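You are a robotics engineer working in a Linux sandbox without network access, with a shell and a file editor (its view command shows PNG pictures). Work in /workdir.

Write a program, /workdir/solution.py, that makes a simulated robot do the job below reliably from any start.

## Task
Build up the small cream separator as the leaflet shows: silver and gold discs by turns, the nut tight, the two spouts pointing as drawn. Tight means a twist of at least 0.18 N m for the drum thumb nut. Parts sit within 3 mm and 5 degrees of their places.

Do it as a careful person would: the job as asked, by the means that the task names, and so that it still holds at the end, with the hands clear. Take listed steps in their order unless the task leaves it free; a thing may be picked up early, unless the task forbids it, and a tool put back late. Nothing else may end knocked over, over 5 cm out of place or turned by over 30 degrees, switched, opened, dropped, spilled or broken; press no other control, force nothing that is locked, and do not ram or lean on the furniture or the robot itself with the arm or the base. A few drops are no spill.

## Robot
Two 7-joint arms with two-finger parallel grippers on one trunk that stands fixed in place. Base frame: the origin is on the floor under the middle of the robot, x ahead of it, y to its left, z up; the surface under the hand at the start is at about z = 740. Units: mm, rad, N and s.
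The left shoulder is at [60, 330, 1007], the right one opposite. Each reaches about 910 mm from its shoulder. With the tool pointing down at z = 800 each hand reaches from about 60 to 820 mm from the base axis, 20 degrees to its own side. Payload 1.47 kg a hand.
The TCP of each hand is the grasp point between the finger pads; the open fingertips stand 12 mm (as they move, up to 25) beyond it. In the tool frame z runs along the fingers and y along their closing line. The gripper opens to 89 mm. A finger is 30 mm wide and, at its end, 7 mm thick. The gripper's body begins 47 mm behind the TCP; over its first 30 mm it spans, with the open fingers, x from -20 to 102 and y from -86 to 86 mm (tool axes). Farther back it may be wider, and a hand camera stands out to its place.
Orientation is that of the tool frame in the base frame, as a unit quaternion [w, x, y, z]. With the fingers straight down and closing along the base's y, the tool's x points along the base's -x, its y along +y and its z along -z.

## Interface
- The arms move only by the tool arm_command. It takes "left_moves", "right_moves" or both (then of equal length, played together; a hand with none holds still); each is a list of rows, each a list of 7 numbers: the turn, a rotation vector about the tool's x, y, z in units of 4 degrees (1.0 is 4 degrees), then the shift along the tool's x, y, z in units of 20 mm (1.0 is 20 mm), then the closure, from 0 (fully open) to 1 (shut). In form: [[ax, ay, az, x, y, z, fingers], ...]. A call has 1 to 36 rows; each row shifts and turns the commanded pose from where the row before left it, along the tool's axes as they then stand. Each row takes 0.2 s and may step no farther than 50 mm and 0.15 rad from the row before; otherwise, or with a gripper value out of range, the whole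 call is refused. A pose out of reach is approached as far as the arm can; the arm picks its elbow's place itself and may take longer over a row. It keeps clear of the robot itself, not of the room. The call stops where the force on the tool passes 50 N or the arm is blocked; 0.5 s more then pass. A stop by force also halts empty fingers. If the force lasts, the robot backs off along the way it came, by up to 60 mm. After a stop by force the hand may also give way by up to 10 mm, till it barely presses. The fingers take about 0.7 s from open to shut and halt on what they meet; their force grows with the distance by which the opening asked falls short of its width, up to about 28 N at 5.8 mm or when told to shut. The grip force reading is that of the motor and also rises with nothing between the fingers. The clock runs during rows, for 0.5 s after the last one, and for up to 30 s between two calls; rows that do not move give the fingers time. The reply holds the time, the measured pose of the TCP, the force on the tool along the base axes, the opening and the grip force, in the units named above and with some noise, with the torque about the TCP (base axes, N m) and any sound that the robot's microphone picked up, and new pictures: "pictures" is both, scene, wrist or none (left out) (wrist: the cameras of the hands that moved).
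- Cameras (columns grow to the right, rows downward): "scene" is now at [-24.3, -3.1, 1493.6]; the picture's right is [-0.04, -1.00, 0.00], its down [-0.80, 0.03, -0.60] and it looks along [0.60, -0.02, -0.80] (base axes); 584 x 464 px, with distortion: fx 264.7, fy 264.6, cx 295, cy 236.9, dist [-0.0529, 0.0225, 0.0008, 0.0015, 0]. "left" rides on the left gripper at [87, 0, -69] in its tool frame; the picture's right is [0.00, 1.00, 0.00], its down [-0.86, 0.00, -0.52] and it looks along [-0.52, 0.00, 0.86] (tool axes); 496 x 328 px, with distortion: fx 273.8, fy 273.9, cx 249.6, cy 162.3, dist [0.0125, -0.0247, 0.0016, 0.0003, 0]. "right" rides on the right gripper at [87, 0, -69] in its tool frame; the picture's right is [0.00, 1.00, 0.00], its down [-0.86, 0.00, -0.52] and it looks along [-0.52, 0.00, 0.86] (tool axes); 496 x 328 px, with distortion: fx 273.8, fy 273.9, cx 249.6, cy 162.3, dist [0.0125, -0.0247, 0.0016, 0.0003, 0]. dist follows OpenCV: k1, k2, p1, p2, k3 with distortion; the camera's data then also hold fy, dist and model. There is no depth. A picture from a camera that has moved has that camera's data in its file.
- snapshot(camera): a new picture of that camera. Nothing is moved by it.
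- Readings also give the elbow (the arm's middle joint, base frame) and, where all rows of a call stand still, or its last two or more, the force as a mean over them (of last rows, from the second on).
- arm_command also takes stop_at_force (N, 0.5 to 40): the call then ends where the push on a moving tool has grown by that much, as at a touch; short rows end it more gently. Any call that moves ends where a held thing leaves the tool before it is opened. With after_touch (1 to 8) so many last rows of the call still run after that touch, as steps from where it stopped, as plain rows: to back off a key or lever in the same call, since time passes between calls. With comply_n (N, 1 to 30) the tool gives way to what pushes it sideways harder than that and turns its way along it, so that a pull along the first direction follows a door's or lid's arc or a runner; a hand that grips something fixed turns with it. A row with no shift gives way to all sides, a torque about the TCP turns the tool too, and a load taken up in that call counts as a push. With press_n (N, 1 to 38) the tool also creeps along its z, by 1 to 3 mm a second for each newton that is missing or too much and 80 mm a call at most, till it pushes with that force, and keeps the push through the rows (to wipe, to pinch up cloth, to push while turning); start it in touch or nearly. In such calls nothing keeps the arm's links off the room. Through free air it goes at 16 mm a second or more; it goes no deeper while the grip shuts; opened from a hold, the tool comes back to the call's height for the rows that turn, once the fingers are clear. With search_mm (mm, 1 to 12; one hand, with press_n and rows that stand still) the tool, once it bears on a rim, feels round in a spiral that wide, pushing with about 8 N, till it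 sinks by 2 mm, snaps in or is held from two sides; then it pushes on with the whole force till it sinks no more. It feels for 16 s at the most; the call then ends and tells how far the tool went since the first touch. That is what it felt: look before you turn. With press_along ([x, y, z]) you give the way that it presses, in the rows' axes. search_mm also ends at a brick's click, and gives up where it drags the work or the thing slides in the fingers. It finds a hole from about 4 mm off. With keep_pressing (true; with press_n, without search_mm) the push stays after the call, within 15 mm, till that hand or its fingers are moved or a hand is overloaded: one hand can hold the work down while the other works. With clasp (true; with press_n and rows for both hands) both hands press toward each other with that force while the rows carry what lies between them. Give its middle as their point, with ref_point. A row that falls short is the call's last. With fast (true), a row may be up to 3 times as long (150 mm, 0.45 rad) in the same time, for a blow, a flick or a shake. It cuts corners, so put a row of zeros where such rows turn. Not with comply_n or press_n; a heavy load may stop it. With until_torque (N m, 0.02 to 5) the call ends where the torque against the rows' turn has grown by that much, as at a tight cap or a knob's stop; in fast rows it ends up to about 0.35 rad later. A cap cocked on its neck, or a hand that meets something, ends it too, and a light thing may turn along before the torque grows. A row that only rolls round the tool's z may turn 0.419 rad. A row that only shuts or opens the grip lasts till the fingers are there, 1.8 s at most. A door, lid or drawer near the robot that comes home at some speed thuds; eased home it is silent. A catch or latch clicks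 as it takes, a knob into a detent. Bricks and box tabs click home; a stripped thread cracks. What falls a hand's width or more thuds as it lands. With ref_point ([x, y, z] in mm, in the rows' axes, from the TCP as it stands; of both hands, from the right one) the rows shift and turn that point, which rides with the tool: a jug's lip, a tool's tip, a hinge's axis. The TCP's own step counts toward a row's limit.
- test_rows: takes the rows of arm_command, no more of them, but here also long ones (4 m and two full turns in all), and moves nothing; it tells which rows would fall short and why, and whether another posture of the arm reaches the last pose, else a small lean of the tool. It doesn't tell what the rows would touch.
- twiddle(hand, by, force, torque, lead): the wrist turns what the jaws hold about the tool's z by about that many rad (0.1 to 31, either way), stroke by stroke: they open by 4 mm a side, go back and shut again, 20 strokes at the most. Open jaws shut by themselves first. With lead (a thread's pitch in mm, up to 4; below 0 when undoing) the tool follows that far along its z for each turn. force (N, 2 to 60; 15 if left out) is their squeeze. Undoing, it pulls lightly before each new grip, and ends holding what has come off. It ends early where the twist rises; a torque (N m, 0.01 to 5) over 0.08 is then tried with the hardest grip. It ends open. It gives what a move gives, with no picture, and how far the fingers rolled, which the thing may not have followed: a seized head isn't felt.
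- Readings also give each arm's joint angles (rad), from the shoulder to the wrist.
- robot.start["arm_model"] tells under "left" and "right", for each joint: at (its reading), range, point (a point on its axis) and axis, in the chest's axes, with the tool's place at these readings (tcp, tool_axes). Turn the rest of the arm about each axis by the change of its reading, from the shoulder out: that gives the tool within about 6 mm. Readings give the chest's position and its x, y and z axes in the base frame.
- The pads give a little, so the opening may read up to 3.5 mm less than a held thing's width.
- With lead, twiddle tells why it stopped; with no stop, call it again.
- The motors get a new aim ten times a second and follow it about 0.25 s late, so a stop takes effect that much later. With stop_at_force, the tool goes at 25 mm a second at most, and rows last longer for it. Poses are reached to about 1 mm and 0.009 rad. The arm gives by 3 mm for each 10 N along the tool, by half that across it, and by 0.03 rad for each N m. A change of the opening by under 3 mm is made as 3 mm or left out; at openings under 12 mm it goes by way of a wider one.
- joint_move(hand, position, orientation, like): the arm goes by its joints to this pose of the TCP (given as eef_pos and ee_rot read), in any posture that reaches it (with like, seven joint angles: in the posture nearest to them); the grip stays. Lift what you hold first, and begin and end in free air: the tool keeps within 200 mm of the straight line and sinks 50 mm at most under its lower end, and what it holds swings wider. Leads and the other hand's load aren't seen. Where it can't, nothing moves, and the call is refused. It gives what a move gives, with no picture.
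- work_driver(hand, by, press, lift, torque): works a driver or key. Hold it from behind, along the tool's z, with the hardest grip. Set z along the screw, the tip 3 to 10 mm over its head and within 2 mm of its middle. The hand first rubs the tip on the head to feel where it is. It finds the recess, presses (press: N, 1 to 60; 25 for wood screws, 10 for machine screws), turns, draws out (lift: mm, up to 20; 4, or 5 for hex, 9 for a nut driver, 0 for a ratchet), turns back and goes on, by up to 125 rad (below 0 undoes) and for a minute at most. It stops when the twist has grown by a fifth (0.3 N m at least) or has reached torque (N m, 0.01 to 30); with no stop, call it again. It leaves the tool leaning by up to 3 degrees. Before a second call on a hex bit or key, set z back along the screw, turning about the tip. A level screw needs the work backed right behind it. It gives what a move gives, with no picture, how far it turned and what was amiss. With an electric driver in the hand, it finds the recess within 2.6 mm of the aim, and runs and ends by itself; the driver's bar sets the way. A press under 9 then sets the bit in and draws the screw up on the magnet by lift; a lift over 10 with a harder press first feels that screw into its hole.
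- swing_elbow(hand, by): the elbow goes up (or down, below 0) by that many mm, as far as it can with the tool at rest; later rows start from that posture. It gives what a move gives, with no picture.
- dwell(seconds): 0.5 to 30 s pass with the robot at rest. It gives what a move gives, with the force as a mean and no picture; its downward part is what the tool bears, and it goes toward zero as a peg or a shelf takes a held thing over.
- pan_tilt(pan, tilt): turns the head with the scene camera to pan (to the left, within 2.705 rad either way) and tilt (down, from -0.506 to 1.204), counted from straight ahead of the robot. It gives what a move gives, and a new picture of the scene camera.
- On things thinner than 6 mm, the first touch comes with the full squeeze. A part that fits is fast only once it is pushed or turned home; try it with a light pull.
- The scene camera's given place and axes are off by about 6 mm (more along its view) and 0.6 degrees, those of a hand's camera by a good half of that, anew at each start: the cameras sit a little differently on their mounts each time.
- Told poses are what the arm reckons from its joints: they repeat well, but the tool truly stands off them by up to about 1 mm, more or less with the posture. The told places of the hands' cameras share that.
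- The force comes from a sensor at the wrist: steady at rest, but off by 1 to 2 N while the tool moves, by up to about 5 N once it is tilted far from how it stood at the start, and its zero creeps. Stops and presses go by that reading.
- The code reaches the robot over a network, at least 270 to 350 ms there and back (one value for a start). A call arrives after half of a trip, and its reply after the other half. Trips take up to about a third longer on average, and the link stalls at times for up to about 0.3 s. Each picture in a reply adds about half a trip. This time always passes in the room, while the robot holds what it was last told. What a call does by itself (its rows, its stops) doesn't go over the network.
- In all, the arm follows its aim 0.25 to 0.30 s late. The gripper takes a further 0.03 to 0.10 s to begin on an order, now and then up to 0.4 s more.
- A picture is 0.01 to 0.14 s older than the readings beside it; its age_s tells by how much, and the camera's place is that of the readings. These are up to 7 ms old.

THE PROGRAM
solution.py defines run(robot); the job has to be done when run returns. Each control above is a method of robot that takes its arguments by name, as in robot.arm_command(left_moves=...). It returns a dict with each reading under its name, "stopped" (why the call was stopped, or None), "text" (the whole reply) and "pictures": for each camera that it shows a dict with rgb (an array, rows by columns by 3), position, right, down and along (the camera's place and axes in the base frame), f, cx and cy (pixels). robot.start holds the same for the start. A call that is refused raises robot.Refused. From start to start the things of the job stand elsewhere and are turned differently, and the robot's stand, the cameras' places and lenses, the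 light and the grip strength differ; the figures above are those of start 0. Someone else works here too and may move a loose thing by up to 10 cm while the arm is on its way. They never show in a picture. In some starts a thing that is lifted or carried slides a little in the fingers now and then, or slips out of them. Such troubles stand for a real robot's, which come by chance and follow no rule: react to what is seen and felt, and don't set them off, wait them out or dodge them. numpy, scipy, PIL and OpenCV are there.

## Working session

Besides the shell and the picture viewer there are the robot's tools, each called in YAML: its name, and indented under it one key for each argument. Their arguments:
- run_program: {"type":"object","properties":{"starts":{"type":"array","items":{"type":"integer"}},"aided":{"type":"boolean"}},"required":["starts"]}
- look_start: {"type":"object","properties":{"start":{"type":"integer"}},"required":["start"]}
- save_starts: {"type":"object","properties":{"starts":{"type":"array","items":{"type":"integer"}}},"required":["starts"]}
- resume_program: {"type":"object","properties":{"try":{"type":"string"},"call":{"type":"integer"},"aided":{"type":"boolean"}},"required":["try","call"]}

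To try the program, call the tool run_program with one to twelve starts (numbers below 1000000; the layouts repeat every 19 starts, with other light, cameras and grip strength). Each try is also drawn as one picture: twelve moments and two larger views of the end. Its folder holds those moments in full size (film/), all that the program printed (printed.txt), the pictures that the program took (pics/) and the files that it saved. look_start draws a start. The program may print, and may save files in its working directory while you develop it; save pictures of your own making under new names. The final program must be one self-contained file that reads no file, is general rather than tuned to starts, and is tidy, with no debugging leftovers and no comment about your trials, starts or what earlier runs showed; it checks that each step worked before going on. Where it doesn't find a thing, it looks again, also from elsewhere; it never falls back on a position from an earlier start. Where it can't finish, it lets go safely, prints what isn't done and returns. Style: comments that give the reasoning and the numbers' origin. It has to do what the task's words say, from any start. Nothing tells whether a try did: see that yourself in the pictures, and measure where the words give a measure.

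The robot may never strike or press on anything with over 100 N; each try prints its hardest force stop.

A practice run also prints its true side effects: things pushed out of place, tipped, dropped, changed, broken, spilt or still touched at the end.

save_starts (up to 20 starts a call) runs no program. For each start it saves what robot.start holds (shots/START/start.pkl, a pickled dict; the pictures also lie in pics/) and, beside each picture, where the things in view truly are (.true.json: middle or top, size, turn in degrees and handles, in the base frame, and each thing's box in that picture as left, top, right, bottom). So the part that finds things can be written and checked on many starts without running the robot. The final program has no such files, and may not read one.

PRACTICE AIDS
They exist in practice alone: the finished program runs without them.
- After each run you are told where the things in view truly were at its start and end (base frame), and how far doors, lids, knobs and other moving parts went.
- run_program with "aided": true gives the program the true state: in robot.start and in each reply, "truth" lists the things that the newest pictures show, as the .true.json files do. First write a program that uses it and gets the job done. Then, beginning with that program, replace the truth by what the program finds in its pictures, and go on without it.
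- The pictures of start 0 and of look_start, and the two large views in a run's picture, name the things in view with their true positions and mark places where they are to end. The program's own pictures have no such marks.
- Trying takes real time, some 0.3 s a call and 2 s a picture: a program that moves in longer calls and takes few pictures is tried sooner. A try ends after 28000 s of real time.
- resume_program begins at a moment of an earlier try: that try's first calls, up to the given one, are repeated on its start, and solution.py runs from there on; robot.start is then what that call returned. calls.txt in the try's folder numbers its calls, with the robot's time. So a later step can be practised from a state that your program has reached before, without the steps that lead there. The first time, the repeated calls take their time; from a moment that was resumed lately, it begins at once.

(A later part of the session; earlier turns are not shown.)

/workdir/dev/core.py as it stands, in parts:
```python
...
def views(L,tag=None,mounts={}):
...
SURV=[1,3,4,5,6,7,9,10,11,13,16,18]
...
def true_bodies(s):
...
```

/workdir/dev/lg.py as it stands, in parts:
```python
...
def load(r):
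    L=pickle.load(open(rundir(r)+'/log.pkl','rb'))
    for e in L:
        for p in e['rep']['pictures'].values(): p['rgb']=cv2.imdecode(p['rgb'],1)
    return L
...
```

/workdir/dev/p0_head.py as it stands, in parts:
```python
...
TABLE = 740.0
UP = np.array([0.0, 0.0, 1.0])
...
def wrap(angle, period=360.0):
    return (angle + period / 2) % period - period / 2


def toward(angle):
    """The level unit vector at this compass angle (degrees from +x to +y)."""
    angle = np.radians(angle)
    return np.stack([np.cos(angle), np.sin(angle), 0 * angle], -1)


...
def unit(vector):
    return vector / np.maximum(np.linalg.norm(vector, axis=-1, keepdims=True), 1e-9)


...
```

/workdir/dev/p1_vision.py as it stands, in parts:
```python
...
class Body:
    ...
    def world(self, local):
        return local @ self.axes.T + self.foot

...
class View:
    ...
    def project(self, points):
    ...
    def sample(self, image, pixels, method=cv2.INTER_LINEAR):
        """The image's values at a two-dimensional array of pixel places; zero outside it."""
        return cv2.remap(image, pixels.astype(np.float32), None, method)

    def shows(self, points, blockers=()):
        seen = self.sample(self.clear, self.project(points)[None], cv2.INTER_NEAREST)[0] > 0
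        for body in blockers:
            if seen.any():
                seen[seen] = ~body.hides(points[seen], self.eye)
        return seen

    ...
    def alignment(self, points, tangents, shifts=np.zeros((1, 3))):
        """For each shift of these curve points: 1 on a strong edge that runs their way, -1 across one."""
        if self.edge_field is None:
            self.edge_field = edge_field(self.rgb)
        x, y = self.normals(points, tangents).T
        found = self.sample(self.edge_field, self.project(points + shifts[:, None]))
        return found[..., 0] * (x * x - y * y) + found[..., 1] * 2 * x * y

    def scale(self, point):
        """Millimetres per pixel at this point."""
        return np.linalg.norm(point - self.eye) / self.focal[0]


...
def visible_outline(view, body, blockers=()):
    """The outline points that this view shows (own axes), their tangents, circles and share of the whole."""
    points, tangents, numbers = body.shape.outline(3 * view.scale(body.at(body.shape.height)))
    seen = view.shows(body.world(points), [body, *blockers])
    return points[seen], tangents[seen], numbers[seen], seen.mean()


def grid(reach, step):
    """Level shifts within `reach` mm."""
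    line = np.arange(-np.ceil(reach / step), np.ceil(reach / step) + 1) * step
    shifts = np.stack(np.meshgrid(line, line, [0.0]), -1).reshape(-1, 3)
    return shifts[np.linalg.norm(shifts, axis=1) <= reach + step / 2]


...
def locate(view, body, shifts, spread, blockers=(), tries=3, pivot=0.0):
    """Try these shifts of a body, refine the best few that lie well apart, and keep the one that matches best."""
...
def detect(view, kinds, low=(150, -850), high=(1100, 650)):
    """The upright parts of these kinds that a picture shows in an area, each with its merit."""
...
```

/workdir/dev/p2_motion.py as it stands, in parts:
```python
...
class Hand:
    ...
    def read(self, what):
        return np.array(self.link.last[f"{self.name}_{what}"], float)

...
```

View /workdir/tmp/a.png

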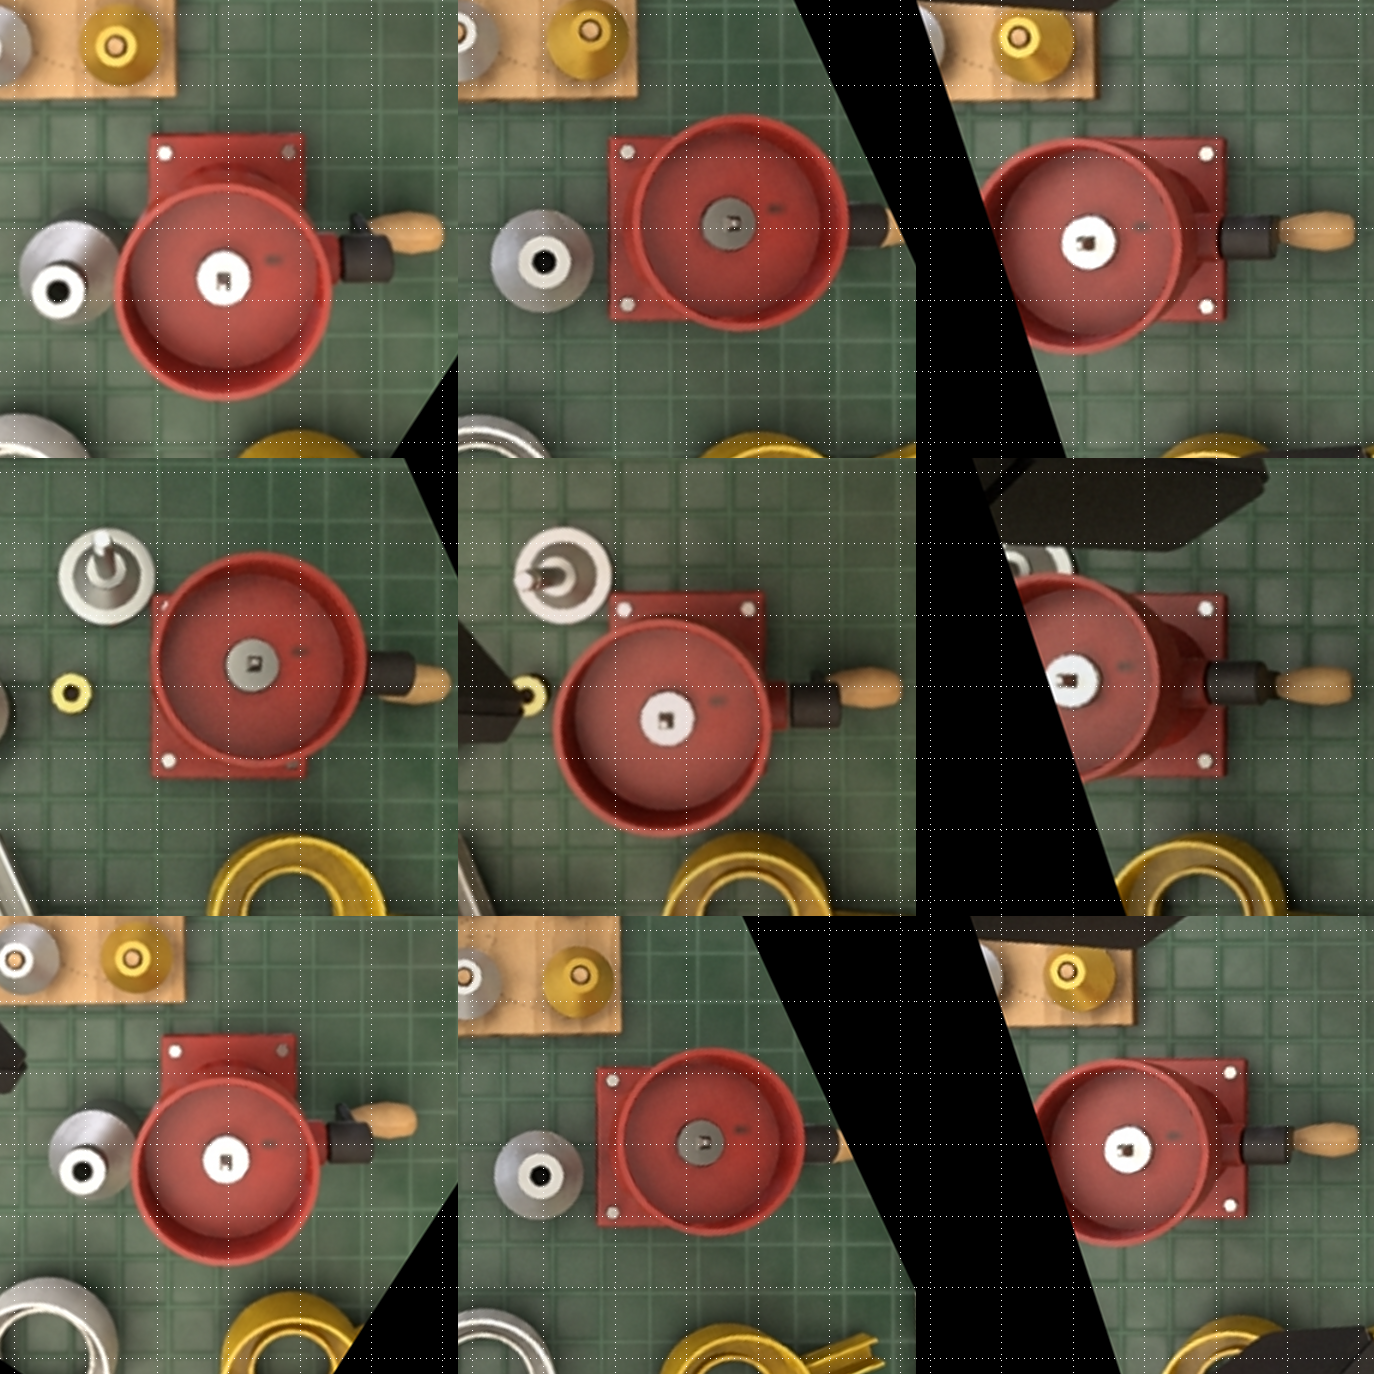

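```bash
cd /workdir/dev; cat >> p1_vision.py <<'EOF'


def turned(points, angles):
    """These points turned about the vertical by each of the angles: one row of points for each."""
    x, y, z = np.asarray(points, float).T[..., None]
    return x * toward(angles)[:, None] + y * toward(angles + 90)[:, None] + z * UP


def crank_direction(views, stand):
    """Where the crank points: the foot plate's edges (108 by 128 mm) give the line, the black hub the end."""
    angles, line = np.arange(0, 360, 0.5), np.linspace(-0.9, 0.9, 12)
    plate = [(54 * end, 64 * along, 8) for end in (-1, 1) for along in line]
    plate += [(54 * along, 64 * end, 8) for end in (-1, 1) for along in line]
    edges = stand.foot + turned(plate, angles).reshape(-1, 3)
    tangents = turned([(0, 1, 0)] * 24 + [(1, 0, 0)] * 24, angles).reshape(-1, 3)
    hub = stand.foot + turned([(x, y, 76) for x in (72, 82, 92) for y in (-7, 0, 7)], angles).reshape(-1, 3)
    votes = np.zeros(len(angles))
    for view in views:
        dark = (view.sample(view.rgb, view.project(hub)[None])[0].max(1) < 75) & view.shows(hub)
        straight = np.concatenate([view.alignment(points, way)[0] * view.shows(points, [stand])
                                   for points, way in zip(np.split(edges, 4), np.split(tangents, 4))])
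        dark = ndimage.uniform_filter1d(dark.reshape(len(angles), -1).mean(1), 60, mode="wrap")
        votes += straight.reshape(len(angles), -1).mean(1) + 0.3 * dark
    return wrap(angles[ndimage.gaussian_filter1d(votes, 2, mode="wrap").argmax()])


def socket_direction(view, base, blockers=()):
    """The turn of the drum base's square socket, and how plainly it shows.

    Four red marks on the side of the flange stand over the socket's flats.
    """
    angles = np.arange(0.0, 360, 1)
    points = base.world(turned([(34.3, 0, height) for height in (1.5, 3, 4.5)], angles).reshape(-1, 3))
    red, green, _ = view.sample(view.rgb, view.project(points)[None])[0].T
    facing = (unit(view.eye - points) * unit((points - base.foot) * [1, 1, 0])).sum(1) > 0.12
    seen = (facing & view.shows(points, blockers)).reshape(360, -1).all(1)
    redness = ((red - green) / (red + green + 30)).reshape(360, -1).mean(1)
    peaks = ndimage.gaussian_filter1d(redness, 1.5, mode="wrap") - ndimage.median_filter(redness, 25, mode="wrap")
    peaks = (peaks * seen).reshape(4, 90).sum(0)
    return float(peaks.argmax()), peaks.max()


def find_leaflet(view):
    """The middle of the leaflet's lower edge and the direction in which it leans back, or None.

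    It is an A3 sheet that leans by 27 degrees: paper inside its outline, mat below and beside it.
    """
    hue, saturation, value = np.moveaxis(cv2.cvtColor(view.rgb / 255, cv2.COLOR_RGB2HSV), -1, 0)
    mat = (hue > 70) & (hue < 190) & (saturation > 0.1) & (value < 0.62)
    paper = (saturation < 0.3) & (value > 0.55) & ~mat
    maps = [cv2.GaussianBlur(mask.astype(np.float32), (0, 0), 1.0) for mask in (paper, mat)]

    def sheet(pairs):
        return [(0.454 * up, along, 0.891 * up) for along, up in pairs]

    row = np.linspace(-195, 195, 14)
    inside = sheet([(along, 10) for along in row] + [(end * 202, up) for end in (-1, 1) for up in (25, 60, 95, 130)])
    outside = [(-14, along, 0) for along in row] + sheet([(end * 224, up) for end in (-1, 1) for up in (5, 20, 35, 50)])
    best = (0.0, np.array([750.0, -100.0, TABLE]), 0.0)
    for reach, step, swing, turn in ((480, 12, 40, 4), (15, 3, 5, 1)):
        places = best[1] + grid(reach, step)
        for angle in best[2] + np.arange(-swing, swing + 1, turn):
            both = [view.sample(image, view.project(places[:, None] + turned(points, np.array([angle]))))
                    for image, points in zip(maps, (inside, outside))]
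            votes = (both[0] * both[1]).mean(1)
            if votes.max() > best[0]:
                best = (votes.max(), places[votes.argmax()], angle)
    return best[1:] if best[0] > 0.35 else None
EOF
python3 - <<'EOF'
s=open('/workdir/dev/p1_vision.py').read()
s=s.replace('''    stand.foot''','''    stand.foot''')
open('/workdir/dev/p1_vision.py','w').write(s)
EOF
cat > det3.py <<'EOF'
from core import *
import time
M=pickle.load(open('mounts.pkl','rb')); ims=[]
for s in SURV:
    L=load(f'7:{s}'); T=true_bodies(s); mm={h:M[s,h] for h in('left','right')}
    st=[b for b in T if b.kind=='stand'][0]; B=[b for b in T if b.kind=='base'][0]
    v=views(L,'scene')[0]; t=time.time()
    F=sorted(detect(v,['stand']),key=lambda b:-b.merit); lf=find_leaflet(v); t1=time.time()-t
    im=v.rgb.astype(np.uint8).copy()
    if lf:
        q=lf[0]+turned([(.454*u,a,.891*u) for a,u in((-210,0),(210,0),(210,297),(-210,297))],np.array([lf[1]]))[0]
        cv2.polylines(im,[np.round(v.project(q)).astype(np.int32)],True,(255,0,255))
    ims.append(im[80:330,300:584])
    V=[v for v in views(L,'survey',mm) if visible_outline(v,st)[3]>.8]; t=time.time()
    y=crank_direction(V[:1],st),crank_direction(V,st)
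    o=[]
    for v in views(L,'cal',mm):
        if visible_outline(v,B)[3]>.7 and v.scale(B.foot)<1.1:
            f=locate(v,B,grid(3,1),[2,2,.5,1e-4,1e-4]); a,p=socket_direction(v,f,[st]); o.append(f'{wrap(a-B.yaw,90):.0f}/{p:.2f}')
    print(s,[(b.foot-st.foot,round(b.merit,2)) for b in F],lf,round(t1,1),y,*o)
sheet(ims,'/workdir/tmp/a.png',4)
EOF
python3 det3.py
```

```text
1 [(array([5.94, 2.79, 0.16]), 0.81)] (array([ 711., -421.,  740.]), np.float64(-2.0)) 0.7 (np.float64(1.5), np.float64(0.5)) 0/0.04 43/0.02 39/0.01 -1/0.25 -1/0.05
3 [(array([-5.78,  2.05,  0.24]), 0.88), (array([-81.  ,  19.37,   0.03]), 0.47)] (array([ 906., -364.,  740.]), np.float64(1.0)) 0.5 (np.float64(0.0), np.float64(0.0))
4 [(array([-17.17,  -9.49,   0.25]), 0.89), (array([-87.56,  17.29,   0.04]), 0.45)] (array([ 744., -370.,  740.]), np.float64(1.0)) 0.5 (np.float64(2.0), np.float64(1.5))
5 [(array([5.23, 3.18, 0.06]), 0.84), (array([-17.31,   8.88,  -0.14]), 0.56)] (array([ 819., -361.,  740.]), np.float64(0.0)) 0.5 (np.float64(1.0), np.float64(0.0))
6 [(array([-0.78, -2.19,  0.23]), 0.85)] (array([ 756., -520.,  740.]), np.float64(0.0)) 0.6 (np.float64(1.5), np.float64(0.5)) 0/0.22 0/0.12
7 [(array([-7.23, 12.34,  0.18]), 0.76), (array([-82.16,  29.64,  -0.08]), 0.42)] (array([ 816., -412.,  740.]), np.float64(-6.0)) 0.6 (np.float64(0.5), np.float64(0.0))
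9 [(array([12.56, -9.35, -0.06]), 0.87), (array([-71.89,  11.23,  -0.17]), 0.45)] (array([ 903., -358.,  740.]), np.float64(-3.0)) 0.7 (np.float64(0.0), np.float64(0.0))
10 [(array([ -0.9 , -11.83,   0.29]), 0.72), (array([-22.6 ,  -6.12,   0.06]), 0.4)] (array([ 696., -490.,  740.]), np.float64(-2.0)) 0.7 (np.float64(1.0), np.float64(0.5))
11 [(array([-1.22, -2.9 ,  0.12]), 0.87), (array([-31.37,  10.75,  -0.08]), 0.44)] (array([ 657., -328.,  740.]), np.float64(8.0)) 0.7 (np.float64(0.5), np.float64(-0.5)) -5/0.02 38/0.00 38/0.00 38/0.00
13 [(array([-3.33, -0.2 ,  0.15]), 0.9), (array([-64.87,  15.62,  -0.05]), 0.48)] (array([ 735., -337.,  740.]), np.float64(-3.0)) 0.6 (np.float64(1.0), np.float64(0.5)) 0/0.22 -8/0.00 2/0.18
16 [(array([ 1.84, -9.64, -0.01]), 0.95)] (array([ 801., -343.,  740.]), np.float64(-2.0)) 0.7 (np.float64(0.0), np.float64(0.0))
18 [(array([-4.56, -2.03,  0.08]), 0.9), (array([-80.9 ,  16.8 ,   0.06]), 0.48)] (array([ 819., -457.,  740.]), np.float64(-12.0)) 0.7 (np.float64(0.5), np.float64(0.0))
```

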